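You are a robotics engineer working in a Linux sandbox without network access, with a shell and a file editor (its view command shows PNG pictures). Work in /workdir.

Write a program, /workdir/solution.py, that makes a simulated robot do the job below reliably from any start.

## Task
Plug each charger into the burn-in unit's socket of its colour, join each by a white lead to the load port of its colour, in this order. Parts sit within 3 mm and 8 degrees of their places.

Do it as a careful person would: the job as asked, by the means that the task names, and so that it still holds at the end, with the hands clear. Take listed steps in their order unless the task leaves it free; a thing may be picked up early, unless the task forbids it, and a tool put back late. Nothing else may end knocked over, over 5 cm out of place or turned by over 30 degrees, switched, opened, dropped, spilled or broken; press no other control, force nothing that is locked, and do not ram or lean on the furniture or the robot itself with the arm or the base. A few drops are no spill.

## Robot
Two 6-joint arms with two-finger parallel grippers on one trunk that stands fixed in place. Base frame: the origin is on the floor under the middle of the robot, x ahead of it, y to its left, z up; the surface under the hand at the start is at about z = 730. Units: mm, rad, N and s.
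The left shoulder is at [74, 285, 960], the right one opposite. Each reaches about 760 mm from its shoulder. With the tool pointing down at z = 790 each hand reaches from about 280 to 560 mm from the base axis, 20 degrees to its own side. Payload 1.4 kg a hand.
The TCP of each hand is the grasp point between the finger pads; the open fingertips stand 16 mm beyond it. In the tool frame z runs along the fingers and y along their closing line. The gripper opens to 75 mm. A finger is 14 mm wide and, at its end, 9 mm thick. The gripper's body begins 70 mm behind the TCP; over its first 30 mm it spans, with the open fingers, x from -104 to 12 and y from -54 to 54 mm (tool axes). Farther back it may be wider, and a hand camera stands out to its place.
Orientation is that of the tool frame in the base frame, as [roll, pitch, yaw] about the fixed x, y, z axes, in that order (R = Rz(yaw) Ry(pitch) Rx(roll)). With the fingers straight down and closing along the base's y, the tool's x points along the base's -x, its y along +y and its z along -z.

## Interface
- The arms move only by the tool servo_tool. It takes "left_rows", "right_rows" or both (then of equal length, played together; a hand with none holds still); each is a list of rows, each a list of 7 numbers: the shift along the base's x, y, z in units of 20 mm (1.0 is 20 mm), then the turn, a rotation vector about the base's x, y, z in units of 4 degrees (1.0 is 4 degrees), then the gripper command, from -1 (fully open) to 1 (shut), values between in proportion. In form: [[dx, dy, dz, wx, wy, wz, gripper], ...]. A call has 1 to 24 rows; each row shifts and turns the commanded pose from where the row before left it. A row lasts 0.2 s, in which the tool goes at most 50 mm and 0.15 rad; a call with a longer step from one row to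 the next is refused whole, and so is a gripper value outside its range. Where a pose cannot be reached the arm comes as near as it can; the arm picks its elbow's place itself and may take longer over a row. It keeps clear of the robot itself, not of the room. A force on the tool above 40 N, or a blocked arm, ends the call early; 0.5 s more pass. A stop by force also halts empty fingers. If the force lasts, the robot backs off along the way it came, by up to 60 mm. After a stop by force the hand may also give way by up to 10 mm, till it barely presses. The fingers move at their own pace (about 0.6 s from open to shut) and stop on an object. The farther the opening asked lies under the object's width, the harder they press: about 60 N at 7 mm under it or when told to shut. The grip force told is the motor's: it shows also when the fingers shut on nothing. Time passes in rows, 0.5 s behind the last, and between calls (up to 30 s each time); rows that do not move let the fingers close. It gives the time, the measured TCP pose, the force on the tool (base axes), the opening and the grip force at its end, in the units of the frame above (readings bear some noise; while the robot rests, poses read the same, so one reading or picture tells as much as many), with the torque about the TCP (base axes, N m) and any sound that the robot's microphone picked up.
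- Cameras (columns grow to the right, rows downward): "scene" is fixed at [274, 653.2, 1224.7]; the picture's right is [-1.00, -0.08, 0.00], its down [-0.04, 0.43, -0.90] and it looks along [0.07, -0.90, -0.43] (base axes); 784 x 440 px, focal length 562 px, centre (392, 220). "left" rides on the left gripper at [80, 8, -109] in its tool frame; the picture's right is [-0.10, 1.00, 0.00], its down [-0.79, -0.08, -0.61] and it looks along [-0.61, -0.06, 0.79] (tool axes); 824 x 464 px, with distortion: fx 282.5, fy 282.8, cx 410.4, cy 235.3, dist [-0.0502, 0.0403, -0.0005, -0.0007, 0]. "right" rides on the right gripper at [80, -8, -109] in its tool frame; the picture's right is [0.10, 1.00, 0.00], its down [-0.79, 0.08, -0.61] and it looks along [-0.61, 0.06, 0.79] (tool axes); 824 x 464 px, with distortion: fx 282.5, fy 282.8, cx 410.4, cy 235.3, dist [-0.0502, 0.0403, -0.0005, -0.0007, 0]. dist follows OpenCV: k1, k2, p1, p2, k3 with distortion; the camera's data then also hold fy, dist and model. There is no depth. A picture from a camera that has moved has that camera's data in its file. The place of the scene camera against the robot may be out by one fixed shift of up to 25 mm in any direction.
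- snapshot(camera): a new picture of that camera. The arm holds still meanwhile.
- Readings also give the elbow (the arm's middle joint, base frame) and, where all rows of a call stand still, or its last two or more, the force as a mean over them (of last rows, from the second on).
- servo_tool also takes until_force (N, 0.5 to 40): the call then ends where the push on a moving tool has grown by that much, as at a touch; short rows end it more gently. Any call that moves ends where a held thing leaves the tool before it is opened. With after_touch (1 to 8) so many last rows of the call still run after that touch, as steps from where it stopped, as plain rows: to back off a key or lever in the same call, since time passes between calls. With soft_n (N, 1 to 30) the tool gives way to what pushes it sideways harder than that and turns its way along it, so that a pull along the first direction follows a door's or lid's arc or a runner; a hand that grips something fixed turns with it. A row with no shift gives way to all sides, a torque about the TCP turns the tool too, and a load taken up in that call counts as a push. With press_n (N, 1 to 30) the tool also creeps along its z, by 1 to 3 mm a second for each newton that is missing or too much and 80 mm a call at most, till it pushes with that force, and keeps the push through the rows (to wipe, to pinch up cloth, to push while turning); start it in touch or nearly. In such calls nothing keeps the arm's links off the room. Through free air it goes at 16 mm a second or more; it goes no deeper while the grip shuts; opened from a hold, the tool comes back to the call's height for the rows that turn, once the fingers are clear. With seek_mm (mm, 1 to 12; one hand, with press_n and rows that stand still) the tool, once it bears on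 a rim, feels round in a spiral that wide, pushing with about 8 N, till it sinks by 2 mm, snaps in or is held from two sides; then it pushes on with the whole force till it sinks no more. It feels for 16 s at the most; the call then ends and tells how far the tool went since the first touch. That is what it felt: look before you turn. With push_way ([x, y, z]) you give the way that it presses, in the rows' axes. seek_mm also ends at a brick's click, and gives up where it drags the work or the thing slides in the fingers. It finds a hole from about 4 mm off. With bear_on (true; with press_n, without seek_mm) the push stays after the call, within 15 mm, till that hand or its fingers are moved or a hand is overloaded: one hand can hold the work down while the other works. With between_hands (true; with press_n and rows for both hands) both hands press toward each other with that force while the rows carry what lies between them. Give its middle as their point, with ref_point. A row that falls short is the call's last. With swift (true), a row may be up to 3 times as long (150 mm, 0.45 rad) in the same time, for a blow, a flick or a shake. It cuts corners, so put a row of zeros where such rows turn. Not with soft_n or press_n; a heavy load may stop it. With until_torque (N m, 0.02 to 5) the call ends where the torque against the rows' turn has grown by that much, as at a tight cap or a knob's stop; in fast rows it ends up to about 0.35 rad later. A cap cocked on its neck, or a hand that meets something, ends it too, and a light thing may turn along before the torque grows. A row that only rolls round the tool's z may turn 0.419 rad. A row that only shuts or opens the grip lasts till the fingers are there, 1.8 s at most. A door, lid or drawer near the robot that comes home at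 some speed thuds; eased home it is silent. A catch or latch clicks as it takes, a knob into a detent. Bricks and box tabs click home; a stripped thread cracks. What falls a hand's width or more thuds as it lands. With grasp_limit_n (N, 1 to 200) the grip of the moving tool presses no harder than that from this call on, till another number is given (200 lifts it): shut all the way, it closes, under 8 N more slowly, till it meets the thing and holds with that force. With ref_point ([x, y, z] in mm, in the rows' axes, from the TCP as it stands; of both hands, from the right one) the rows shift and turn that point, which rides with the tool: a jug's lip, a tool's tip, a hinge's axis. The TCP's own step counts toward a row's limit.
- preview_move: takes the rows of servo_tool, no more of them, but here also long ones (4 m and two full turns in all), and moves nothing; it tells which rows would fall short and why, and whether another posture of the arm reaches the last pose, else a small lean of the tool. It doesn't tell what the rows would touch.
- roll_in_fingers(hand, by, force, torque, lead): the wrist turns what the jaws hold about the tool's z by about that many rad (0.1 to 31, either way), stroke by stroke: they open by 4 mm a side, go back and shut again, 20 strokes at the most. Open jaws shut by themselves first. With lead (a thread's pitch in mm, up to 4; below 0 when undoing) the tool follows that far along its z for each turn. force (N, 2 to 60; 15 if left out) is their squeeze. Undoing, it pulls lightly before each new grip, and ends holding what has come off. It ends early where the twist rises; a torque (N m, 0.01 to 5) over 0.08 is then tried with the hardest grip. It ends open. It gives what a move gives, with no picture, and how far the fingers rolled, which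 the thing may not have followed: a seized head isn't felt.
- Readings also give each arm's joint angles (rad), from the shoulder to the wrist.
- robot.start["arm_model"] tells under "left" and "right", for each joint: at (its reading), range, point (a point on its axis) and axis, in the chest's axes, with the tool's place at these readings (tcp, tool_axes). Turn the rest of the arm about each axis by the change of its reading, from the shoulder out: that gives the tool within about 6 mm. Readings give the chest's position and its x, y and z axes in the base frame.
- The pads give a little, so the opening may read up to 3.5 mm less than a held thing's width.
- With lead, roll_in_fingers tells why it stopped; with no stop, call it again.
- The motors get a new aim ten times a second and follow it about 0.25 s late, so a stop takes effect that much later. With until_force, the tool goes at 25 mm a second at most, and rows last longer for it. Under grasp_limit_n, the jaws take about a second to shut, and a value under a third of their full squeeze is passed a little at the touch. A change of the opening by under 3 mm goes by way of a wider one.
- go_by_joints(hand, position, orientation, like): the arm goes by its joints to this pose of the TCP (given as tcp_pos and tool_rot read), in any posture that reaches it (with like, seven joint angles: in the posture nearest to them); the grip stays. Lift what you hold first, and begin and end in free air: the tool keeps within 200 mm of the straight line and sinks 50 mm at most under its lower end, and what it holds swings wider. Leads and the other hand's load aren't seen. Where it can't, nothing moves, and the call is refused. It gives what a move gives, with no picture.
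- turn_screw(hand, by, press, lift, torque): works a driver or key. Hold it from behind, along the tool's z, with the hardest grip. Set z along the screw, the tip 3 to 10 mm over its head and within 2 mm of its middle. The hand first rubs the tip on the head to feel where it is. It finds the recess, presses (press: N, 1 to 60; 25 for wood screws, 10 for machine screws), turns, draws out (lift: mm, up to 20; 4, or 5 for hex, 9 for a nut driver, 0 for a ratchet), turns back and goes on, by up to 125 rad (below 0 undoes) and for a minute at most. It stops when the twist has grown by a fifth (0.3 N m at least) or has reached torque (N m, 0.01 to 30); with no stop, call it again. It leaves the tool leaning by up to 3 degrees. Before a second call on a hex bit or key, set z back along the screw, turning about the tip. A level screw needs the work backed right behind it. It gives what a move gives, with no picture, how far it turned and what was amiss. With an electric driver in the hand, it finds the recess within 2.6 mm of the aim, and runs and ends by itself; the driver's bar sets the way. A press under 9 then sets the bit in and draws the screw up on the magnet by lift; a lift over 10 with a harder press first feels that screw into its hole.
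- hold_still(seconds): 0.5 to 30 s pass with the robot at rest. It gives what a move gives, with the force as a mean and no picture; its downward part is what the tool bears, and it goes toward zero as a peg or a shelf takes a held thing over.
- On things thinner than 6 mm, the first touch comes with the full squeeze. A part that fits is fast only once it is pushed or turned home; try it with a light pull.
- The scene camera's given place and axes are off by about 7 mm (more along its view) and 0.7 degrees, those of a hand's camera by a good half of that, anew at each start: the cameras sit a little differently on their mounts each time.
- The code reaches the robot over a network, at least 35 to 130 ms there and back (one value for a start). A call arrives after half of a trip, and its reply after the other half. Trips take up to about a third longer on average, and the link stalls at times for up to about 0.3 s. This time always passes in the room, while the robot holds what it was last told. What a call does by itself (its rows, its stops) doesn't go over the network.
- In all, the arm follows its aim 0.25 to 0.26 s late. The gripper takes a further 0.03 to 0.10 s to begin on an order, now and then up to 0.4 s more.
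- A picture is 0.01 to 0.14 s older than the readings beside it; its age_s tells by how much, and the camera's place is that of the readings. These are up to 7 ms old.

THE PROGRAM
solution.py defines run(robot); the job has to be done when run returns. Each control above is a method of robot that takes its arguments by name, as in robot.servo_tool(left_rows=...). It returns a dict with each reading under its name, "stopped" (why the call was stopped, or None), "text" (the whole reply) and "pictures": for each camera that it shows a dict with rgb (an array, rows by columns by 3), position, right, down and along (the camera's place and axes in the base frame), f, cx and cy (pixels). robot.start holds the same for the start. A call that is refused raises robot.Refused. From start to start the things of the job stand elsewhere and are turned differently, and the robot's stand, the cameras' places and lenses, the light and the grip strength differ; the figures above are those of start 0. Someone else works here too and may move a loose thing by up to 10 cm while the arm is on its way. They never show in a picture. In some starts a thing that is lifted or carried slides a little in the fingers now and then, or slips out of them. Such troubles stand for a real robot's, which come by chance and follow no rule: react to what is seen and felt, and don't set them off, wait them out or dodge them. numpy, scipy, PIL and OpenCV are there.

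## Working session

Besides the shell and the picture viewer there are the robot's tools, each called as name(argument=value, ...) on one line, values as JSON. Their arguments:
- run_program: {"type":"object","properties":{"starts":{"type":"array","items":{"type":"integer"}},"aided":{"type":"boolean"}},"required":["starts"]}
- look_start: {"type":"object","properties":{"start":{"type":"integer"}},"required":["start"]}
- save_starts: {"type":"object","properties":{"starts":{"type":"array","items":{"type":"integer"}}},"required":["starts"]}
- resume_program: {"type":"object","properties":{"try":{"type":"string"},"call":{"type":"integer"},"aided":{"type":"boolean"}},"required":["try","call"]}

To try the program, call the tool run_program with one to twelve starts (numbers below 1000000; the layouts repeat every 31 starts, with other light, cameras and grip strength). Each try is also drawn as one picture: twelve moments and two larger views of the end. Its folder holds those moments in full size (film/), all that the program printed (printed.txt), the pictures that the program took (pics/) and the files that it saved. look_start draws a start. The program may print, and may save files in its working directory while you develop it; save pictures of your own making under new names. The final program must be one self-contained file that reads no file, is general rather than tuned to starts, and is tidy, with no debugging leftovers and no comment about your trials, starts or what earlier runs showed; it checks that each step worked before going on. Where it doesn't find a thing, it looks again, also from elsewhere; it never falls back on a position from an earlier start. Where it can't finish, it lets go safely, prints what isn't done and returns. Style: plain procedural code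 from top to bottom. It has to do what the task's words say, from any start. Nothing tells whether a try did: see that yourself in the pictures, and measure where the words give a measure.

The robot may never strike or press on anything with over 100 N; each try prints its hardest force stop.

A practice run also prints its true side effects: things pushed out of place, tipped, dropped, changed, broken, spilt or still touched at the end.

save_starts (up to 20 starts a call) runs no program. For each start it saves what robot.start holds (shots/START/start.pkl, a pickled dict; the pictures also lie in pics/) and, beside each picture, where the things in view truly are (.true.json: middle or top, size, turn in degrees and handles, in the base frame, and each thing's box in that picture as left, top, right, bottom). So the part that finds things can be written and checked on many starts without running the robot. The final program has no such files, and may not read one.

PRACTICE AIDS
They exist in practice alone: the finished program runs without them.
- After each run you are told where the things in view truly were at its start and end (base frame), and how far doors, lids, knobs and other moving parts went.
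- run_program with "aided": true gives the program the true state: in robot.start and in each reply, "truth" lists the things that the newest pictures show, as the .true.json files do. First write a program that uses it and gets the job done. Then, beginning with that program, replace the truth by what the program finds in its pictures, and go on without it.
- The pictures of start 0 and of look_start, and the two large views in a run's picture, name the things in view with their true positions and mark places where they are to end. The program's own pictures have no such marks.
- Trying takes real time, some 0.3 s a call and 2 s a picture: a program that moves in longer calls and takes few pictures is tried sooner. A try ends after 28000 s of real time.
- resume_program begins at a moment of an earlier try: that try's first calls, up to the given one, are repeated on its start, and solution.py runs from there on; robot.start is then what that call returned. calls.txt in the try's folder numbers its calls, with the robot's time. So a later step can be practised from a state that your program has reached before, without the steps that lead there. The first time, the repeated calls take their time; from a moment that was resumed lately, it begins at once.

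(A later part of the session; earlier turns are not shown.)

```bash
cd /workdir; cat dev/act.py
```

```text
# ---------------------------------------------------------------- picking up and laying down

FINGER_ROOM = 12.0
ON_ITS_SIDE = 65.0


def grasp_of(kind, along, tilt, flip=0):
    """The tool's pose on a lying part, with the fingertips down on the table that far along it."""
    lean = np.radians(tilt)
    height = 16 * np.cos(lean) + 6.5 * np.sin(lean) - SIZES[kind][1] / 2
    return pose((along, 0, 0), (0, 0, flip)) @ tool_pose((-16 * np.sin(lean), 0, height), tilt)


GRASPS = {"charger": grasp_of("charger", -24, 40), "wide": grasp_of("wide", -12, 40), "narrow": grasp_of("narrow", -15.5, 45)}


def hand_points(opening):
    """Points on the fingers and round the camera, in the tool's frame."""
    t = np.linspace(0, 1, 30)[:, None]
    lines = [np.add(tip, t * np.array(way)) + (0, opening / 2, 0) for tip, way in (
        ((-6.5, 0, 16), (-97, 0, -71)), ((-6.5, 3, 16), (-97, 22, -71)), ((6.5, 0, 16), (5, 0, -86)), ((6.5, 3, 16), (5, 22, -86)))]
    camera = [(80 + x, y, -109 + z) for x in (-14, 14) for y in (0, 12, 24) for z in (-14, 14)]
    half = np.vstack(lines + [camera])
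    return np.vstack([half, half * (1, -1, 1)])


def overlap(table, thing, tool):
    """How many points of the hand, opened for a thing and at this pose, would be inside other things."""
    points = apply(tool, hand_points(SIZES[thing["kind"]][0] + FINGER_ROOM))
    heights = on_map(height_map(table, thing), points)
    return np.sum((heights > 0) & (points[:, 2] < heights + 2))


def crowding(table, thing, grasp):
    """How much is in the way of a grasp: other things, and cables that the fingertips would pinch too."""
    tool, width = thing["pose"] @ grasp, SIZES[thing["kind"]][0]
    sweep = [(x, side * (width / 2 + y), 16) for x in range(-7, 14, 2) for y in range(1, 8) for side in (-1, 1)]
    return overlap(table, thing, tool) + on_map(thing["cables"], apply(tool, sweep)).sum() // 4


def hindrance(arm, table, thing, grasp):
    """How much speaks against a grasp: what is in its way, and that it has failed there before."""
    tool = thing["pose"] @ grasp
    return crowding(table, thing, grasp) + 5 * sum(np.abs(six(inv(tool) @ other)).max() < 8 for other in arm["failed grasps"])


def by_cable(thing, grasp):
    return np.linalg.norm(apply(grasp, (0, 0, 16))[:2]) > LENGTHS[thing["kind"]]


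def holds_squarely(arm, kind):
    return holds(arm) and abs(arm["opening"] + 1.3 - SIZES[kind][0]) < 1.8


def fit_lying(pic, thing, place, afresh):
    """A lying thing's pose in the unit's frame, near a place, and how well it fits; afresh allows it to be farther off."""
    outline, expected = outline_of(thing, "off mat"), inv(pic["camera"]) @ place
    start = slide_onto(pic, outline, expected, 5 if afresh else 1.5)
    if afresh:
        starts = [T @ pose((x, 0, 0)) for T in (expected, start) for x in (0, -8, 8)]
        start, share = best_of(fit(pic, outline, T, expected, (15, 15, 0.7 if pic["fixed"] else 8, 0.5, 0.5, 10)) for T in starts)
        if share > 0.65 and np.linalg.norm((inv(expected) @ start)[:3, 3]) > 7:
            expected = start
    T, share = fit(pic, outline, start, expected, (0.7, 3, 3, 0.5, 0.5, 4))
    if share < 0.8:  # A twisted cable may roll its plug.
        rolled = [expected @ pose(turn=(roll, 0, 0)) for roll in range(-75, 91, 15)]
        tipped = best_of(fit(pic, outline, slide_onto(pic, outline, R, 3), R, (1, 3, 3, 8, 4, 6)) for R in rolled)
        if tipped[1] > share + 0.12:
            T, share = tipped
    return pic["camera"] @ T, share


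def see_lying(arm, thing, place, afresh):
    """The pose in which to take a lying thing, if a new picture shows it near a place; the hand follows a roll part of the way."""
    pic = look(arm)
    seen, share = fit_lying(pic, thing, place, afresh)
    roll = (np.degrees(np.arctan2(seen[2, 1], seen[2, 2])) + 90) % 180 - 90
    P_(arm["robot"].n, " pick", pic["note"], "q%.2f" % share, six(seen)[[0, 1, 2, 5]], "roll %d" % roll, "off", six(inv(seen) @ in_unit(arm) @ inv(arm["grasp"])), "F", arm["force"], truth_near(arm, place))  #D
    if afresh:
        arm["roll"] = roll * (share > 0.6)
    if share > 0.45:
        follows = np.clip(arm["roll"], -30, 30) * (20 < abs(arm["roll"]) < ON_ITS_SIDE)
        return pose(seen[:3, 3], (0, 0, heading_of(seen))) @ pose(turn=(follows, 0, 0))
    seen_twice = any(np.linalg.norm((tool - place)[:3, 3]) < 90 for tool in arm["failed grasps"])
    return place if seen_twice and pic["fixed"] else None  # What two surveys show is there, though hidden from here.


def straddle(arm, thing, grasp):
    """Bring the open fingers down on either side of a lying thing; gives its pose in the hand, or None."""
    width, height = SIZES[thing["kind"]]
    arm["grasp"] = grasp  #D
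    set_opening(arm, width + FINGER_ROOM, wait=False)
    go(arm, raised(thing["pose"] @ grasp, 110), raised(thing["pose"] @ grasp, 65))
    place = see_lying(arm, thing, thing["pose"], True)
    for attempt in range(5):
        if place is None or not go(arm, raised(place @ grasp, height + 5), step=12):
            return None
        place = see_lying(arm, thing, place, False)
        if place is None or np.linalg.norm((inv(place) @ in_unit(arm) @ inv(grasp))[:2, 3]) > 3.5 + attempt:
            continue
        touch_down(arm, place @ grasp)
        seen = see_lying(arm, thing, place, False)
        x, y, z, _, pitch, _ = six(grasp @ inv(in_unit(arm)) @ (place if seen is None else seen))
        if -2.5 < x < 4 and abs(y) < 5 and z > -5:
            P_("  straddled", np.array([x, y, z, pitch]))  #D
            return inv(grasp) @ pose((x, 0, min(z, 0)), (0, pitch, 0))
        if z < -5 and abs(y) < 3:  # A finger stands on something beside it.
            set_opening(arm, width + FINGER_ROOM / 2, wait=False)
    return None


def pick(arm, thing, grasp, anyhow):
    """Take a lying thing, squarely or anyhow, and lift it; gives it with its pose in the hand, or None with the hand empty."""
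    park(arm["other"])
    held = straddle(arm, thing, grasp)
    if held is not None and (anyhow or abs(arm["roll"]) < ON_ITS_SIDE):
        set_opening(arm, 0)
        P_("  gripped", arm["opening"])  #D
        least, most = (0.8, 7.5) if by_cable(thing, grasp) else (7.5, SIZES[thing["kind"]][0] + 3.5)
        if least < arm["opening"] < most if anyhow else holds_squarely(arm, thing["kind"]):
            go(arm, raised(in_unit(arm), 30), step=10)
        else:
            let_go(arm)
    if holds(arm):
        return dict(thing, held=held)
    arm["failed grasps"].append(thing["pose"] @ grasp)
    return None


def carry(arm, goal):
    """Bring the tool to a pose over the things on the table."""
    here = in_unit(arm)
    go(arm, raised(here, max(0, 64 - here[2, 3])), raised(goal, max(0, 64 - goal[2, 3])), goal, step=20)


def let_go(arm):
    set_opening(arm, arm["opening"] + FINGER_ROOM + 1)
    here = in_unit(arm)
    back = -20 * unit_length(here[:3, 1] @ pose(turn=(0, 0, 90))[:3, :3])
    go(arm, pose(back * (1, 1, 0) + (0, 0, 35)) @ here, step=10)


def lay_down(arm, goal):
    """Set down what the hand holds, with the tool at about this pose, and let go."""
    carry(arm, raised(goal, 40))
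    look(arm)
    if holds(arm):
        go(arm, raised(goal, 15), step=12)
        touch_down(arm, goal)
        let_go(arm)


def other_grasps(table, thing):
    """Ways to take a thing that is only to be moved: more upright, from its far end, or a plug by its sleeve or cable."""
    kind = thing["kind"]
    spots = [pose((along, 0, 0)) for along in ((-20,) if kind == "charger" else (-13, -33))]
    for length in () if kind == "charger" else (15, 36):
        tracks = [cable_tracks(pic, thing["pose"], length - 1, length + 1)[0] for pic in table["pics"]]
        x, y, heading, cost = min(tracks, key=lambda track: track[3])
        if cost < 2:
            spots.append(inv(thing["pose"]) @ pose((x, y, thing["pose"][2, 3]), (0, 0, np.degrees(heading) + 180)))
    return [spot @ grasp_of(kind, 0, tilt, flip) for spot in spots for tilt, flip in ((20, 0), (0, 0), (40, 0), (20, 180), (0, 180))]


def set_aside(arms, table, thing, places):
    """Move a lying thing to one of some free places, turned toward the unit; False if no hand can."""
    kind, heading = thing["kind"], heading_of(thing["pose"])
    ways = [(arms[name], grasp) for grasp in other_grasps(table, thing) for name in ("right", "left")]
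    for arm, grasp in sorted(ways, key=lambda way: hindrance(way[0], table, thing, way[1])):
        taken = thing["pose"] @ grasp
        goals = [lying(kind, *spot, heading * rest) @ grasp for rest in (0, 0.5) for _, spot in places]
        goals = [goal for goal in goals if overlap(table, thing, goal) <= 2]
        for goal in goals if goals and in_reach(arm, raised(taken, 110), taken) else []:
            if in_reach(arm, raised(taken, 110), taken, raised(taken, 45), raised(goal, 45), goal):
                P_("SET ASIDE", arm["name"], kind, thing.get("colour"), six(thing["pose"])[[0, 1, 5]], six(goal @ inv(grasp))[[0, 1, 5]], six(grasp)[[0, 3, 4]], hindrance(arm, table, thing, grasp))  #D
                if pick(arm, thing, grasp, anyhow=True):
                    if abs(arm["roll"]) > 45 and not by_cable(thing, grasp):  # Twist the cable back.
                        goal = goal @ inv(grasp) @ pose((0, 0, 3), (-50 * np.sign(arm["roll"]), 0, 0)) @ grasp
                    lay_down(arm, goal)
                return True
    return False

# ---------------------------------------------------------------- plugging in

def tip_of(part):
    return part["held"] @ pose((TIPS[part["kind"]], 0, 0))


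def see_in_hand(arm, part, seat):
    """Dip the part before its seat, with the mat behind it, and measure how it sits in the fingers; False if it won't do."""
    carry(arm, pose((-90, seat[1, 3], PORT_HEIGHT + 8), (0, 20, 0)) @ inv(tip_of(part)))
    pic = look(arm)
    outlines, expected = [outline_of(part, layer) for layer in ("off mat", "white")], inv(arm["mount"]) @ part["held"]
    T, share = best_of(fit(pic, outline, expected, expected, (0.7, 0.5, 0.7, 0.3, 0.7, 0.3), (3, 2, 1.5)) for outline in outlines)
    if share < 0.8 and holds(arm):
        starts = [expected @ pose((x, 0, z), (0, pitch, 0)) for x in (-6, 0, 6) for z in range(-6, 5, 2) for pitch in (-8, 0, 8)]
        slid = best_of(fit(pic, outline, start, expected, (3, 0.5, 4, 0.3, 6, 0.3)) for start in starts for outline in outlines)
        P_("  search %.2f %.2f" % (share, slid[1]), six(inv(expected) @ slid[0]))  #D
        if slid[1] > share + 0.15:
            T, share = slid
    P_(arm["robot"].n, " in hand q%.2f" % share, pic["note"], six(GRASPS[part["kind"]] @ part["held"])[[0, 2, 4]], "->", six(GRASPS[part["kind"]] @ arm["mount"] @ T), arm["opening"], truth_near(arm, pic["camera"] @ T), six(pic["camera"] @ T)[[2, 4]])  #D
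    part["held"] = arm["mount"] @ T
    hand = apply(seat @ inv(part["held"]), hand_points(arm["opening"]))
    face = np.where(hand[:, 2] < PORT_HEIGHT + 12, seat[0, 3], np.where(hand[:, 2] < UNIT_TOP + 3, 0, np.inf))
    fits = np.all(hand[:, 0] < face - 1.5) and hand[:, 2].min() > 9
    _, _, sunk, _, tipped, _ = six(GRASPS[part["kind"]] @ part["held"])
    return pic["fixed"] and share > 0.4 and fits and sunk > -7 and abs(tipped) < 8.5 and holds_squarely(arm, part["kind"])


def tip_offset(arm, part, seat):
    """Where a new picture shows the part's tip: its depth in the socket and how far aside and above."""
    pic = look(arm)
    e = six(inv(seat) @ in_unit(arm) @ tip_of(part))
    P_(arm["robot"].n, "  tip", pic["note"], e, "F", arm["force"], truth_near(arm, seat), arm["heard"])  #D
    return e[:3]


def press(arm, part, goal, steps):
    """Command the tool through steps: each a shift from a goal, in the unit's axes, and a force to push ahead with."""
    axes, tip = to_unit(arm)[:3, :3], tip_of(part)[:3, 3]
    follow(arm, [pose((x, y, z) @ axes) @ goal @ wound_up(arm, force * axes[0], tip) for x, y, z, force in steps])


def corrected(arm, goal, error):
    return pose(-np.array(error) @ to_unit(arm)[:3, :3]) @ goal


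def find_mouth(arm, part, seat, wanted):
    """Peck at a socket, correcting the aim by sight, till the tip lands as wanted or enters; gives the aim and the depth."""
    side = 7 * np.sign(arm["angles"][0])  # The same run-up each time takes up the joints' play and friction alike.
    run_up = [(x, y, 0, 0) for x, y in ((-7, 0), (-11, 0), (-13, side), (-13, side), (-12, 0.4 * side), (-11, 0), (-8, 0), (-6, 0))]
    touch = [(x, 0, z, force) for x, z, force in (
        (-4, 0, 0), (-2, 0, 0), (0, 0, 0), (1, 0, 0), (1, 0, 1), (1, 0, 2), (1, 1, 3), (1, -1, 4), (1, 0, 4), (1, 0, 6), (1, 0, 8))]
    arm["aim"], goal = arm["read"], in_base(arm, seat @ inv(tip_of(part)))
    press(arm, part, goal, [(-22, 0, 0, 0)] + 2 * run_up[1:] + [(-5, 0, 0, 0)] * 2)
    goal = corrected(arm, goal, tip_offset(arm, part, seat) - (-5, *wanted))
    face, arm["heard"] = 1.7, ""
    for peck in range(4):
        press(arm, part, goal, run_up + touch)
        depth, *miss = tip_offset(arm, part, seat) - (0, *wanted)
        if not -6 < depth < face + 1.8 or np.abs(miss).max() < 1.1 or peck == 3 or not holds(arm):
            return goal, depth
        face, goal = min(face, depth), corrected(arm, goal, 0.8 * np.r_[0, miss])


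def push_home(arm, part, seat, goal, depth):
    """Push on, harder at each step, till the part snaps in or goes no deeper, then ease off; gives the depth."""
    force, stalls = 8, 0
    for _ in range(10):
        ahead, force = min(depth + 2, TIPS[part["kind"]]), min(force + 4, 20)
        press(arm, part, goal, [(depth, 0, 0, force - 2), (ahead, 0, 1, force - 1), (ahead, 0, -1, force), (ahead, 0, 0, force)])
        before, depth = depth, tip_offset(arm, part, seat)[0]
        stalls += force == 20 and depth - before < 0.4
        if "snap" in arm["heard"] or stalls > 2 * (depth > 4) or not holds(arm):
            break
        if depth - before > 2:
            force -= 4
    press(arm, part, goal, [(depth, 0, 1.5 * (1 - share), force * share) for share in (0.75, 0.5, 0.25, 0, 0)])
    return depth


def insert(arm, part, seat):
    """Bring a held part into its socket, aiming a little elsewhere each time that fails; True if it is in far enough to stay."""
    for wanted in ((0, 0), (0, -1.3), (0, 1.3), (-0.8, -2.4), (0.8, 2.4)):
        if not (holds(arm) and see_in_hand(arm, part, seat)):
            return False
        goal, depth = find_mouth(arm, part, seat, wanted)
        blocked = depth <= -6 or not holds(arm)
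        if not blocked:
            depth = push_home(arm, part, seat, goal, depth)
        if "snap" in arm["heard"] or depth > 4 + TIPS[part["kind"]] / 4:
            return True
        go(arm, pose((-14 - TIPS[part["kind"]], 0, 0)) @ in_unit(arm), step=4)
        if blocked:
            break
    return False


def seated_pose(pics, part):
    """The pose at which pictures show a part in its socket, home or not, or None."""
    outline, fits = outline_of(part), []
    for pic in pics:
        for out in (0, -TIPS[part["kind"]] / 3):
            expected = inv(pic["camera"]) @ part["pose"] @ pose((out, 0, 0))
            T, share = fit(pic, outline, expected, expected, (2, 1, 0.5, 1, 2, 2), (5, 4, 3, 2, 1.5))
            fits.append((pic["camera"] @ T, (share + out / 50) * (np.linalg.norm((inv(expected) @ T)[:3, 3]) < 4)))
    seen, share = best_of(fits)
    P_("  seated?", part["kind"], pics[0]["note"], "q%.2f" % share, six(inv(part["pose"]) @ seen))  #D
    return seen if share > 0.45 else None


def is_home(seen, part):
    """A wide plug may droop with its charger, which from above looks like standing out, so it is given more slack."""
    return seen is not None and seen[0, 3] > part["pose"][0, 3] - (6 if part["kind"] == "wide" else 2.4)


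def check_socket(arm, part):
    """Look at a socket from close by, then from farther back if need be; gives the pose of the part in it, or None."""
    for _ in range(3):
        seen = seated_pose([look(arm)], part)
        if seen is not None:
            return seen
        go(arm, pose((-15, 0, 20)) @ in_unit(arm))
    return None


def hover_over(arm, part):
    park(arm["other"])
    set_opening(arm, SIZES[part["kind"]][0] + FINGER_ROOM, wait=False)
    carry(arm, pose((-20, 0, 45)) @ part["pose"] @ GRASPS[part["kind"]])


def push_again(arm, part, seen):
    """Take a fresh hold of a part that stands in its socket, push it home and let go; False if there was no good hold."""
    kind, seat = part["kind"], part["pose"]
    out = min(seen[0, 3] - seat[0, 3], 0)
    place = seat @ pose((out, 0, 0))
    P_("  PUSH AGAIN", out)  #D
    hover_over(arm, part)
    for height in (20, 0, 0):
        look(arm)
        go(arm, raised(place @ pose((-1, 0, 0)) @ GRASPS[kind], height), step=8)
    look(arm)
    set_opening(arm, 0)
    gripped = holds_squarely(arm, kind)
    if gripped:
        held, arm["heard"] = dict(part, held=inv(in_unit(arm)) @ place), ""
        push_home(arm, held, seat, corrected(arm, arm["aim"], (TIPS[kind] + out, 0, 0)), TIPS[kind] + out)
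    let_go(arm)
    return gripped


def places_for(arms, table, thing, y, keep_clear):
    """Free places from which a thing can well be taken to the socket at y."""
    least_x = TRUNK_FRONT + 180 - unit_place(arms)[0]
    return free_places(table, thing, (-50 if thing["kind"] == "charger" else -120, y), least_x, keep_clear)


def arms_for(arms, seat):
    """The arms that can push well at a seat, the nearer first."""
    across = unit_place(arms)[1] + seat[1, 3]
    return [arm for arm in sorted(arms.values(), key=lambda arm: -across * arm["side"]) if across * arm["side"] > -50]


def fetch(arms, table, thing, seat, keep_clear, attempt):
    """Bring a lying thing into a socket; gives the arm that holds it there, or None. One that lies awkwardly is only moved."""
    kind, grasp = thing["kind"], GRASPS[thing["kind"]]
    places, taken = places_for(arms, table, thing, seat[1, 3], keep_clear), thing["pose"] @ grasp
    arm = next((arm for arm in arms_for(arms, seat) if in_reach(arm, raised(taken, 110), taken)), None)
    P_("PLUG IN", kind, thing.get("colour"), six(thing["pose"])[[0, 1, 5]], "to", int(seat[1, 3]), arm and arm["name"], "overlap", arm and hindrance(arm, table, thing, grasp), "attempt", attempt)  #D
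    if arm is None or hindrance(arm, table, thing, grasp) > 2 + attempt:
        if set_aside(arms, table, thing, places) or arm is None:
            return None
    part = pick(arm, thing, grasp, anyhow=False)
    if part and insert(arm, part, seat):
        return arm
    if holds(arm):
        lay_down(arm, lying(kind, *places[0][1], 0) @ grasp if places else taken)
    elif part is None and abs(arm["roll"]) > 45:
        set_aside(arms, table, thing, places)
    return None


def plug_in(arms, table, part, thing, keep_clear, attempt):
    """One go at seating a part, which stands loose in its socket or lies as this thing; notes it as plugged once it is home."""
    arm, seen, firm = arms_for(arms, part["pose"])[0], None, False
    if seated_pose(table["pics"], part) is not None:
        hover_over(arm, part)
        seen = check_socket(arm, part)
    if seen is None:
        arm = thing and fetch(arms, table, thing, part["pose"], keep_clear, attempt)
        if arm is None:
            return
        firm = "snap" in arm["heard"]
        let_go(arm)
        seen = check_socket(arm, part)
    if seen is not None and not (firm and is_home(seen, part)):
        firm = push_again(arm, part, seen)
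        seen = check_socket(arm, part)
    if firm and is_home(seen, part):
        arm["plugged"][part["colour"], part["kind"]] = dict(part, pose=seen)

# ---------------------------------------------------------------- the job

TIME_LIMIT = 7200.0


def blocks(charger, y):
    """Whether a lying charger is in the way of another that goes into the socket at y."""
    corners = apply(charger["pose"], [(x, side, 0) for x in (0, -CHARGER_LENGTH) for side in (-17, 17)])
    return corners[:, 0].max() > -95 and corners[:, 1].min() < y + 28 and corners[:, 1].max() > y - 28


def look_over(arms, bays, plugged, thorough):
    """Survey the table; if thorough, also strike out the plugged parts that are no longer home."""
    if arms["right"]["time"] > TIME_LIMIT:
        raise TimeoutError("it has taken too long")
    pics = survey(arms, thorough)
    for (colour, kind), part in reversed(list(plugged.items())) if thorough else []:
        covered = kind == "charger" and (colour, "wide") in plugged
        if not covered and not is_home(seated_pose(pics, part), part):
            P_("MISSING", colour, kind)  #D
            del plugged[colour, kind]
    loose = [colour for colour in bays if (colour, "charger") not in plugged]
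    return read_table(pics, loose, list(plugged.values()))


def plug_chargers(arms, bays, plugged):
    """Plug in the chargers, first moving any that lie before another's socket."""
    attempts = dict.fromkeys(bays, 0)
    for _ in range(40):
        waiting = {colour: y for colour, y in bays.items() if (colour, "charger") not in plugged}
        if all(attempts[colour] > 7 for colour in waiting):
            return
        table = look_over(arms, bays, plugged, any(attempts[colour] > 1 for colour in waiting))
        chargers = {thing["colour"]: thing for thing in table["lying"] if thing["kind"] == "charger"}
        blockers = {colour: [other for other in chargers if colour in chargers and other != colour and blocks(chargers[other], y)]
                    for colour, y in waiting.items()}
        clear_of = {colour: [y for other, y in waiting.items() if other != colour] for colour in waiting}
        ready = [colour for colour in waiting if not blockers[colour] and attempts[colour] <= 7]
        if ready:
            colour = min(ready, key=lambda colour: attempts[colour] - 2.5 * (colour not in chargers))  # A missing one is sought first.
            part = {"kind": "charger", "colour": colour, "pose": pose((-0.8, waiting[colour], PORT_HEIGHT))}
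            plug_in(arms, table, part, chargers.get(colour), clear_of[colour], attempts[colour])
            attempts[colour] += 1
            continue
        places = {colour: places_for(arms, table, chargers[colour], waiting[colour], clear_of[colour])
                  for others in blockers.values() for colour in others}
        for colour in sorted((colour for colour in places if places[colour]), key=lambda colour: places[colour][0][0]):
            if set_aside(arms, table, chargers[colour], places[colour]):
                break


def lying_plugs(table, kind):
    """The lying plugs of a kind, from right to left."""
    return sorted((thing for thing in table["lying"] if thing["kind"] == kind), key=lambda thing: thing["pose"][1, 3])


def other_end(table, seated, kind):
    """The lying plug of a kind that the cable from a seated one runs to, or None."""
    ends, costs = lying_plugs(table, kind), []
    taken = [seated["colour"]] + [part["colour"] for part in table["plugged"] if part["kind"] == kind]
    rivals = [plug for plug in table["lying"] + table["plugged"] if plug["kind"] == seated["kind"] and plug.get("colour") not in taken]
    for plug in [seated] + rivals:
        tracks = [cable_tracks(pic, plug["pose"]) for pic in table["pics"]]
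        costs.append([min(20, *[lead_cost(track, end["pose"]) for track in tracks]) for end in ends])
    P_("  costs", np.array(costs).round(1).tolist())  #D
    pairs = dict(zip(*linear_sum_assignment(costs)))
    traced = [costs[start][end] < 20 for start, end in pairs.items()]
    return ends[pairs[0]] if 0 in pairs and (traced[0] or len(ends) == len(costs) and all(traced[1:])) else None


def first_ends(table, y):
    """The ends of the rightmost lying lead, the one that had better go first to the bay at y in front."""
    def bother(end):
        across = end["pose"][1, 3] - y if end["kind"] == "wide" else y + LOAD_OFFSET - end["pose"][1, 3]
        awkward = crowding(table, end, GRASPS[end["kind"]]) > 2 or abs(heading_of(end["pose"])) > 65
        return max(across - 25, 0) + 10 * awkward + 4 * (end["kind"] == "narrow")  # Carried across the other end, it twists the cable.
    return sorted((plug for kind in PLUG_BODIES for plug in lying_plugs(table, kind)[:1]), key=bother)


def join_bay(arms, bays, plugged, colour):
    """Run a lead from a plugged-in charger to its load port."""
    attempts = {"wide": 0, "narrow": 0}
    while (colour, "charger") in plugged:
        kinds = [kind for kind in attempts if (colour, kind) not in plugged]
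        tried = sum(attempts[kind] for kind in kinds)
        if not kinds or tried > 9:
            return
        seats = {"wide": plugged[colour, "charger"]["pose"] @ pose((-CHARGER_LENGTH, 0, 0)),
                 "narrow": pose((-0.8, bays[colour] + LOAD_OFFSET, PORT_HEIGHT))}
        before = len(plugged)
        table = look_over(arms, bays, plugged, tried > 1)
        if len(plugged) < before:
            continue
        if len(kinds) == 2:
            ends = first_ends(table, bays[colour])
            plug = ends[-1 if tried // 4 == 1 else 0] if ends else None
            kind = plug["kind"] if plug else kinds[tried % 2]
        else:
            kind = kinds[0]
            plug = other_end(table, plugged[colour, "wide" if kind == "narrow" else "narrow"], kind)
        plug_in(arms, table, {"kind": kind, "colour": colour, "pose": seats[kind]}, plug, [], attempts[kind])
        attempts[kind] += 1


def do_job(arms, plugged):
    for arm in arms.values():
        park(arm["other"])
        pic = get_bearings(arm)
        if pic is None:
            print("The burn-in unit was not found.")
            return
    bays = dict(zip(bay_colours(pic), BAYS))
    P_(bays)  #D
    for _ in range(3):
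        plug_chargers(arms, bays, plugged)
        save_state("s1", arms["left"]["robot"], arms=arms, bays=bays, plugged=plugged)  #D
        for colour in reversed(bays):
            join_bay(arms, bays, plugged, colour)
        look_over(arms, bays, plugged, True)
        if len(plugged) == 3 * len(bays):
            return


def run(robot):
    plugged = {}
    arms = {name: new_arm(robot, name, plugged) for name in ("left", "right")}
    arms["left"]["other"], arms["right"]["other"] = arms["right"], arms["left"]
    try:
        do_job(arms, plugged)
    except Exception as error:
        P_(traceback.format_exc())  #D
        LIMIT[0] += 40  #D
        print("The work was broken off:", error)
    for arm in sorted(arms.values(), key=holds, reverse=True):
        if holds(arm):
            x, _, z = in_unit(arm)[:3, 3]
            lay_down(arm, pose((min(0, -110 - x), 0, 15 - z)) @ in_unit(arm))
        park(arm)
    for colour in HUES:
        if (colour, "charger") not in plugged:
            print(f"Not done: the {colour} charger is not plugged in.")
        if (colour, "wide") not in plugged or (colour, "narrow") not in plugged:
            print(f"Not done: the {colour} charger is not joined to its load port.")
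    if len(plugged) == 3 * len(HUES):
        print("All five chargers are plugged in and joined to their load ports.")
```

```bash
cd /workdir; for s in 19 31; do echo == $s; python dev/ev.py 020_start$s | sed -E 's/( S\.[0-9]+){3,}/ S*/' | cut -c1-260 | head -130; done
```

```text
== 19
== 020_start19
10 P charger yellow [-48 20 -3] to 208 left ov 0 at 0 :... G37.1 H.87(0.4,-2.3,0.9) -8 2 3 4 10 14 15s S.91 S.27
46 P charger orange [-46 154 -10] to 0 right ov 0 at 0 :x S.05
54 P charger orange [-83 153 -10] to 0 right ov 0 at 1 :... G37.2 H.98(-1.1,-0.8,-0.6) -7 3 8 10 12 15s S.90
86   S right charger purple [-54 87 1] [-47. -78. 0.] [-25 0. 160. ] 0 :... G37.2 S.08
107 P charger blue [ -69 -225 -32] to 104 right ov 0 at 0 :..... G37.3 H.91(1.3,-1.,-1.1) -9 4 9 10 13 15s S.83 S.19
143 P charger pink [ -57 -144 -7] to -208 right ov 0 at 0 :... G37.2 H.99(-1.2,-0.7,-0.6) -7 3 8 10 12 15s S.88 S.01
175 P charger purple [-46 -76 0] to -104 right ov 0 at 0 :... G37.1 STOP@185 H.02(-2.4,-0.8,0.4) S.01
191 P charger purple [-73 -95 -0] to -104 right ov 0 at 1 :... G37.3 H.98(-1.7,-0.9,-1.1) -7 3 9 11 12 14 16s S.84
STATE s1 call 220 S.00
225 P wide [-115 -294 -28] to -208 right ov 0 at 0 :... G15.4 H.83(-1.9,0.,-0.2) -6 0 4 6s S.92 S.39
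253 P narrow [-132 -332 -55] to -256 right ov 0 at 0 :..... G11.4 H.89(2.3,-2.,-0.1) -5 0 2 5s S.83 S.00
285 P wide [-162 -115. -17] to -104 right ov 0 at 0 :... G15.6 H.83(0.1,-2.,0.5) -8 4 8 10s S.84 S.17
313 P narrow [-169 -168 -75] to -152 right ov 0 at 0 :... G11.6 H.82(-0.4,-1.4,0.6) -7 1 4s S.66 S.00
339 P wide [-139 -2 -15] to 0 right ov 0 at 0 :... G15.7 H.89(-0.6,-1.9,0.6) -7 3 4 10s S.89 S.05
367 P narrow [-139 -61 -54] to -48 right ov 0 at 0 :... G11.7 H.90(-1.4,-1.3,-1.5) -5 2 4 5 5 5 4 4 H.88(-1.4,-1.3,-1.4) -10 2 3 3 1 1 1 1 H.86(-2.2,-0.6,-6.2) S.10
429 P narrow [-114 -54 -18] to -48 right ov 0 at 1 :... G11.7 H.90(-0.2,-1.5,0.4) -9 2 6s S.70 S.03
455 P wide [-155 132 4] to 103 right ov 0 at 0 :... G15.6 H.86(-1.7,-1.6,0.3) -9 3 8 10s S.92 S.14
483 P narrow [-102 60 -30] to 55 right ov 0 at 0 :.... G11.7 H.78(0.2,-1.5,-0.) -8 2 4 7s S.70 S.00
513 P wide [-112 228 -35] to 208 left ov 12 at 0 :
513   S left wide [-112 228 -35] [-92. 204. 0.] [-18 0. 160. ] 0 :... G15.7 S.00
538 P wide [-86 207 0] to 208 left ov 0 at 1 :..... G15.4 H.96(1.6,-2.,-1.) -6 2 3 6 10s S.94 S.12
574 P narrow [-69. 199 6] to 159 left ov 4 at 0 :
574   S right narrow [-69. 199 6] [-134. 142. 0.] [-43 0. 140. ] 0 :..... G0.7 S.12
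596 P narrow [-61 195 6] to 159 left ov 13 at 1 :
596   S left narrow [-61 195 6] [-148. 134. 0.] [-43 0. 140. ] 0 :... G0.0 S.26
MISSING yellow wide S*
MISSING yellow charger S* 15 15 15 15 15 S.52
STATE s1 call 661 S.09
667 P narrow [-55. 199 5] to 159 left ov 0 at 0 :.......... S.14
695 P narrow [-54 201 5] to 159 left ov 5 at 1 :
695   S right narrow [-54 201 5] [-129. 146. 0.] [-23 0. 140. ] 0 :.......... S.45
MISSING yellow charger S* 15 15 15 15 15 S.53
STATE s1 call 770 S.12
776 P narrow [-55. 201 5] to 159 left ov 5 at 0 :
776   S left narrow [-55. 201 5] [-128. 146. 0.] [-38 0. 160. ] 0 :........... S.11
811 P narrow [-54. 201 7] to 159 left ov 5 at 1 :
811   S right narrow [-54. 201 7] [-140. 138. 0.] [-43 0. 140. ] 0 :..x !40N@825 G0.1 S.45
MISSING yellow charger S*
END 849 2157.1
== 31
== 020_start31
10   S right charger pink [ -40 -128 -3] [ -49. -290. 0.] [-25 0. 160. ] 0 :... G37.1 S.10
31 P charger purple [-49. 87 4] to -104 right ov 0 at 0 :... G37.2 H.91(0.3,-0.9,0.) -5 3 9 12 14 15 16s S.85 S.05
65 P charger blue [ -53. -219 2] to 104 right ov 0 at 0 :... G37.1 H.91(-1.,-0.6,-0.3) -6 4 10 11 12 16s S.87 S.20
97 P charger pink [ -47 -289 0] to -208 right ov 0 at 0 :... G37.2 H.88(-0.6,-0.6,0.1) -6 2 6 9 11 12 13 16s S.90
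133   S left charger orange [-64 149 -31] [-75. 83. 0.] [-25 0. 160. ] 0 :... G37.5 S.25
158 P charger yellow [-44 -11 22] to 208 ov at 0 :
158   S right charger yellow [-44 -11 22] [-60. 167. 0.] [-30 0. 140. ] 0 :.x S.25
171 P charger yellow [-91 34 26] to 208 ov at 1 :
171   S right charger yellow [-91 34 26] [-61. 167. 0.] [-25 0. 160. ] 0 :... G37.1 S*
200 P charger orange [-75 83 0] to 0 right ov 0 at 0 :... G37.3 H.95(-1.9,-1.4,0.1) -8 4 9 11 11 12 15s S*
240 P charger yellow [-60 168 0] to 208 left ov 0 at 2 :... G37.2 H.90(-0.6,-1.,0.) -9 -2 2 6 9 10 12 14s S.93
STATE s1 call 272 S.00
278 P wide [-167 -210. -25] to -207 right ov 0 at 0 :... G15.6 H.00(0.5,-1.2,-0.) -5 3 6 10s S.93 S.30
306 P narrow [-158 -293 -57] to -256 right ov 0 at 0 :... G11.8 H.86(-1.4,-0.8,0.6) -7 2 6s S.81 S.00
332 P wide [-163. -107 49] to -104 right ov 0 at 0 :... G15.8 H.00(0.2,-1.,0.3) -7 3 8s S.93 S.07
358 P narrow [-133 -175 64] to -152 right ov 4 at 0 :
358   S right narrow [-133 -175 64] [-120. -158. 0.] [-33. 0. 180.] 0 :... G4.2 S.15
380 P narrow [-151 14 -37] to -152 right ov 0 at 1 :xxxxxxxxxxx S.03
MISSING purple wide S.34
MISSING pink narrow S.04
MISSING pink wide S*
424 P narrow [-208 -83 102] to -152 right ov 0 at 2 :...... S*
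448 P wide [-161 -19 -8] to -104 right ov 12 at 1 :
448   S right wide [-161 -19 -8] [-120. -104. 0.] [-43 0. 140. ] 0 :... G1.7 S*
476 P narrow [-209 -84. 93. ] to -152 right ov 5 at 3 :...... S*
500 P narrow [-209 -84 93] to -152 right ov 10 at 4 :
500   S right narrow [-209 -84 93] [-120. -156. 0.] [-18 0. 160. ] 0 :...... S*
526 P narrow [-209 -83 93] to -152 right ov 10 at 5 :
526   S right narrow [-209 -83 93] [-120. -155. 0.] [-13. 0. 180.] 0 :.uuuu G11.3 S*
560 P narrow [-125 -152 24] to -152 right ov 0 at 6 :....... S*
586 P narrow [-127 -151 27. ] to -152 right ov 5 at 7 :........ S.00
608 P wide [-139 -118 -40] to 0 right ov 5 at 0 :
608   S right wide [-139 -118 -40] [-120. 0. 0.] [-18 0. 160. ] 2 :........... S.00
641 P wide [-139 -118 -40] to 0 right ov 3 at 1 :........... S*
675 P wide [-142 -116 -45. ] to 0 right ov 9 at 2 :
675   S right wide [-142 -116 -45. ] [-120. 0. 0.] [-13. 0. 180.] 1 :........... S*
711 P wide [-140 -117. -43] to 0 right ov 8 at 3 :
711   S left wide [-140 -117. -43] [-120. 0. 0.] [-23 0. 140. ] 4 :........... S*
755 P narrow [-130 -147 31] to -48 right ov 10 at 0 :
755   S right narrow [-130 -147 31] [-120. -48. 0.] [-18 0. 160. ] 0 :... G11.8 S*
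783 P wide [-141 -116 -45. ] to 0 right ov 9 at 4 :
783   S right wide [-141 -116 -45. ] [-120. 0. 0.] [-13. 0. 180.] 9 :........... S*
853 P wide [-141 -116 -46] to 0 right ov 9 at 5 :
853   S right wide [-141 -116 -46] [-120. 0. 0.] [-43 0. 140. ] 3 :... G3.9 S*
884 P narrow [-180 -65 -156] to -48 ov at 1 :
884   S right narrow [-180 -65 -156] [-94. -50. -78] [ -7 -177 0. ] 0 :... G11.6 S*
920 P wide [-267 -98 -1] to 0 ov at 6 : S*
944 P wide [-267 -98 -1] to 0 ov at 7 : S.03
962 P wide [-162 -101 -5] to 104 right ov 0 at 0 :xxx G0.3 S.00
977 P wide [-316 -113 149] to 104 ov at 1 :
977   S right wide [-316 -113 149] [-120. 105. 74] [-61 105 125] 0 :... G1.2 S*
1017 P wide [-293 -98 179] to 104 ov at 2 :
1017   S right wide [-293 -98 179] [-91. 85. 89] [-75 180. -0. ] 0 :... G0.0 S*
1108 P wide [-232 -203 5] to 104 ov at 3 :
1108   S right wide [-232 -203 5] [-120. 105. 0.] [-13. 0. 180.] 0 :... G9.7 STOP@1121 STOP@1123 STOP@1124 STOP@1125 S*
1136 P narrow [-297 -134 -80] to 55 ov at 0 :
1136   S right narrow [-297 -134 -80] [-120. 56. 0.] [-13. 0. 180.] 0 :. STOP@1142 S*
1153 P narrow [-297 -135 -80] to 55 ov at 1 :
1153   S right narrow [-297 -135 -80] [-120. 56. 0.] [-18 0. 160. ] 0 :. STOP@1159 S*
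1170 P narrow [-297 -134 -80. ] to 55 ov at 2 :
1170   S right narrow [-297 -134 -80. ] [-120. 56. -40.] [ -7 -177 0. ] 0 :. STOP@1183 S*
1194 P narrow [-297 -134 -80] to 55 ov at 3 :
Traceback (most recent call last):
END 1201 2402.3
```

```bash
cd /workdir; cat dev/tv.py dev/pv.py dev/ev.py dev/t33.py dev/dv.py
```

```text
import sys
exec(open('/workdir/dev/dv.py').read())
run=sys.argv[1]; ims=[]
for n in map(int,sys.argv[2].split(',')):
    T=table_of(run,n)
    acc=np.zeros(MAP_X.shape+(3,)); w=np.zeros(MAP_X.shape)
    for p in T['pics']:
        seen=top_view(p,p['clear'],4)>0.5
        d=np.linalg.norm(MAP_POINTS-p['camera'][:2,3],axis=2)
        ww=seen*np.exp(-d/12.)
        acc+=np.dstack([top_view(p,p['rgb'][...,k],4) for k in (2,1,0)])*ww[...,None]; w+=ww
    im=(255*(np.clip(acc/np.maximum(w,1e-30)[...,None],0,255)/255)**0.7).astype('u1')
    im=cv2.resize(im,None,fx=2,fy=2)
    for t in T['lying']+T['plugged']:
        c=apply(t['pose'],box_of(t['kind']))[:,:2]
        cv2.polylines(im,[cv2.convexHull(np.int32((c-MAP_CORNER)[:,::-1]*2))],True,(0,0,255) if t['kind']=='wide' else (255,255,0),1)
    im=im[::-1,::-1][:660,280:1560].copy(); im=cv2.resize(im,None,fx=0.6,fy=0.6,interpolation=cv2.INTER_AREA); cv2.putText(im,'#%d'%n,(5,20),0,0.7,(0,255,255),2); ims.append(im)
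while len(ims)%2: ims.append(0*ims[0])
cv2.imwrite('/workdir/dev/m.png',np.vstack([np.hstack(ims[i:i+2]) for i in range(0,len(ims),2)]))
import sys; sys.path.insert(0,'/workdir/dev')
exec(open('/workdir/dev/dv.py').read())
# usage: pv.py mode cols run:call,call ...   mode: full | hand
mode,cols=sys.argv[1],int(sys.argv[2]); ims=[]
for a in sys.argv[3:]:
    run,calls=a.split(':'); P=pics_of(run)
    for c in calls.split(','):
        c=int(c); c=min(P,key=lambda k:abs(k-c)); im=cv2.imread(P[c])
        im=(255*(im/255.)**0.75).astype('u1')
        if mode=='hand': im=cv2.resize(im[110:330,290:530],None,fx=2,fy=2,interpolation=cv2.INTER_CUBIC)
        if mode=='zoom': im=cv2.resize(im[160:290,340:480],None,fx=3.4,fy=3.4,interpolation=cv2.INTER_CUBIC)
        im=im[::-1,::-1].copy(); cv2.putText(im,'%s:%d'%(run[4:],c),(4,14),0,0.5,(0,255,255),1); ims.append(im)
while len(ims)%cols: ims.append(ims[0]*0)
cv2.imwrite('/workdir/dev/m.png',np.vstack([np.hstack(ims[k:k+cols]) for k in range(0,len(ims),cols)]))
import sys,re
def summarize(run,lo=0,hi=99999):
    cur=None; out=[]; n=0
    for l in open('/workdir/runs/%s/out.txt'%run):
        l=l.rstrip(); m=re.match(r'(\d+) ',l)
        if m: n=int(m.group(1))
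        if not lo<=n<=hi: continue
        if l.startswith(('PLUG IN','SET ASIDE')):
            l=re.sub(r'\s+',' ',l); l=re.sub(r'\.\d+','',l).replace('overlap','ov').replace('attempt','at').replace('None ','').replace('PLUG IN','P').replace('SET ASIDE','  S')
            out.append('%d %s :'%(n,l))
        elif not out: continue
        elif ' pick U' in l:
            u=float(re.search(r'U([\d.]+)',l).group(1)); q=float(re.search(r' q([\d.]+)',l).group(1)); out[-1]+='u' if u<0.46 else ('x' if q<0.46 else '.')
        elif 'gripped' in l: out[-1]+=' G%s'%l.split()[1]
        elif 'in hand' in l:
            v=re.search(r'-> \[(.*?)\]',l).group(1).split(); out[-1]+=' H%s(%s,%s,%s)'%(re.search(r' q([\d.]+)',l).group(1)[1:],v[0],v[2],v[4])
        elif '  tip U' in l:
            v=re.search(r'\[(.*?)\]',l).group(1).split(); out[-1]+=' %d'%round(float(v[0]))+('s' if 'snap' in l and float(v[0])>-1 else '')+('u' if float(re.search(r'U([\d.]+)',l).group(1))<0.46 else '')
        elif 'passed its limit' in l: out[-1]+=' !%sN@%d'%(re.search(r'limit at (\d+)',l).group(1),n)
        elif 'STOP' in l and 'changed by as much' not in l: out[-1]+=' STOP@%d'%n
        elif 'seated?' in l and len(out[-1])<200: out[-1]+=' S'+re.search(r' q([\d.]+)',l).group(1)[1:]
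        elif l.startswith(('MISSING','END','Trace','STATE')): out.append(l)
    return out
if __name__=='__main__':
    for r in sys.argv[1:]:
        a=r.split(':'); print('==',r); print('\n'.join(summarize(a[0],*map(int,a[1:]))))
import sys,re
exec(open('/workdir/dev/dv.py').read())
def get(run,n):
    st,log=LOGS.setdefault(run,pickle.load(open('/workdir/runs/%s/log.pkl'%run,'rb'))); P=pics_of(run)
    name,k,r=log[n-1]; pic=dict(r['pictures'][k['camera']],rgb=cv2.imread(P[n])[:,:,::-1].copy()); add_layers(pic); return pic,k['camera'],r
LOGS={}
def mounts(run):
    L=open('/workdir/runs/%s/out.txt'%run).read().split('\n')
    b=[np.array(re.search(r'\[(.*)\]',l).group(1).split(),float) for l in L if l.startswith('bearings')]
    return {'left':pose(b[0][:3],b[0][3:]),'right':pose(b[-1][:3],b[-1][3:])}
if __name__=='__main__':
    ims=[]
    for run,n,v,op,kind in [('017_start13',265,(-2.2,0,-3.5,0,0.3,0),11.4,'narrow'),('017_start13',493,(0.7,0.1,-3.6,0,-0.1,0),11.6,'narrow'),('017_start13',285,(-2.2,0,-3.5,0,0.3,0),11.4,'narrow'),('017_start19',239,(0.6,0,0.7,0,-0.7,0),11.4,'narrow')]:
        P=pics_of(run); n=min(P,key=lambda k:abs(k-n))
        pic,h,r=get(run,n); M=inv(mounts(run)[h]); T=M@inv(GRASPS[kind])@pose(v[:3],v[3:])
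        marks=[project(pic,apply(T,X)) for l,X,N in plug_outline(kind,'white')(pic,T)]+[project(pic,apply(M,X)) for l,X,N in finger_outline(op+1.3)(pic,M)]
        c=project(pic,apply(T,(-12,0,0)))
        ims+=[crop(pic,c,(30,28),8,gamma=0.6,label='%s %d'%(run,n)),crop(pic,c,(30,28),8,marks,gamma=0.6)]
    cv2.imwrite('/workdir/dev/m.png',np.vstack([np.hstack(ims[:4]),np.hstack(ims[4:])]))
import sys,json,pickle,glob
sys.path.insert(0,'/workdir/dev')
exec(open('/workdir/dev/vis.py').read()); exec(open('/workdir/dev/find.py').read()); exec(open('/workdir/dev/ctl.py').read()); exec(open('/workdir/dev/act.py').read()); P_=print
from montage import montage
np.set_printoptions(precision=2, suppress=True, linewidth=200)
def load(f):
    d=json.load(open(f[:-4]+'.json')); d['rgb']=cv2.imread(f)[:,:,::-1].copy()
    for k in ('position','right','down','along'): d[k]=np.array(d[k],float)
    add_layers(d); return d
def overlay(pic,items,s=6,pad=14,size=None,gamma=0.8):
    P=[project(pic,apply(T,X)) for T,X in items]
    A=np.vstack(P); A=A[in_picture(pic,A,0)]
    lo=np.maximum(A.min(0)-pad,0).astype(int); hi=(A.max(0)+pad).astype(int)
    im=pic['rgb'][lo[1]:hi[1],lo[0]:hi[0],::-1]
    if size: s=min(size[0]/im.shape[1],size[1]/im.shape[0])
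    im=cv2.resize((255*(im/255.)**gamma).astype('u1'),None,fx=s,fy=s,interpolation=cv2.INTER_CUBIC)
    for k,p in enumerate(P):
        for u in p: cv2.circle(im,tuple((((u-lo+0.5)*s-0.5)*16).astype(int).tolist()),16,[(0,0,255),(255,255,0),(0,255,0),(255,0,255)][k%4],-1,cv2.LINE_AA,4)
    return im[::-1,::-1].copy()
import os
def pics_of(run):
    """call number -> picture file"""
    calls=[int(l.split()[0]) for l in open('/workdir/runs/%s/calls.txt'%run) if 'snapshot' in l]
    fs=sorted((f for f in os.listdir('/workdir/runs/%s/pics'%run) if f.endswith('.png') and not f.startswith('000_')),key=lambda f:int(f.split('_')[0]))
    return {c:'/workdir/runs/%s/pics/%s'%(run,f) for c,f in zip(calls[-len(fs):],fs)}
def crop(pic,c,half=(40,35),s=5,marks=(),label='',gamma=0.75):
    c=np.round(c).astype(int); lo=c-half
    M=np.float32([[s,0,(0.5-lo[0])*s-0.5],[0,s,(0.5-lo[1])*s-0.5]])
    im=cv2.warpAffine((255*(pic['rgb'][:,:,::-1]/255.)**gamma).astype('u1'),M,(2*half[0]*s,2*half[1]*s),flags=cv2.INTER_CUBIC)
    for k,p in enumerate(marks):
        for u in p: cv2.circle(im,tuple((((u-lo+0.5)*s-0.5)*16).astype(int).tolist()),18,[(0,0,255),(255,255,0),(0,255,0),(255,0,255)][k%4],-1,cv2.LINE_AA,4)
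    im=im[::-1,::-1].copy(); cv2.putText(im,label,(4,14),0,0.5,(0,255,255),1); return im
def table_of(run,n):
    T=pickle.load(open('/workdir/runs/%s/table%02d.pkl'%(run,n),'rb'))
    for p in T['pics']:
        c=p['clear']; add_layers(p); p['clear']=c
    T['clutter']=np.float32(T['clutter'])
    return T
```

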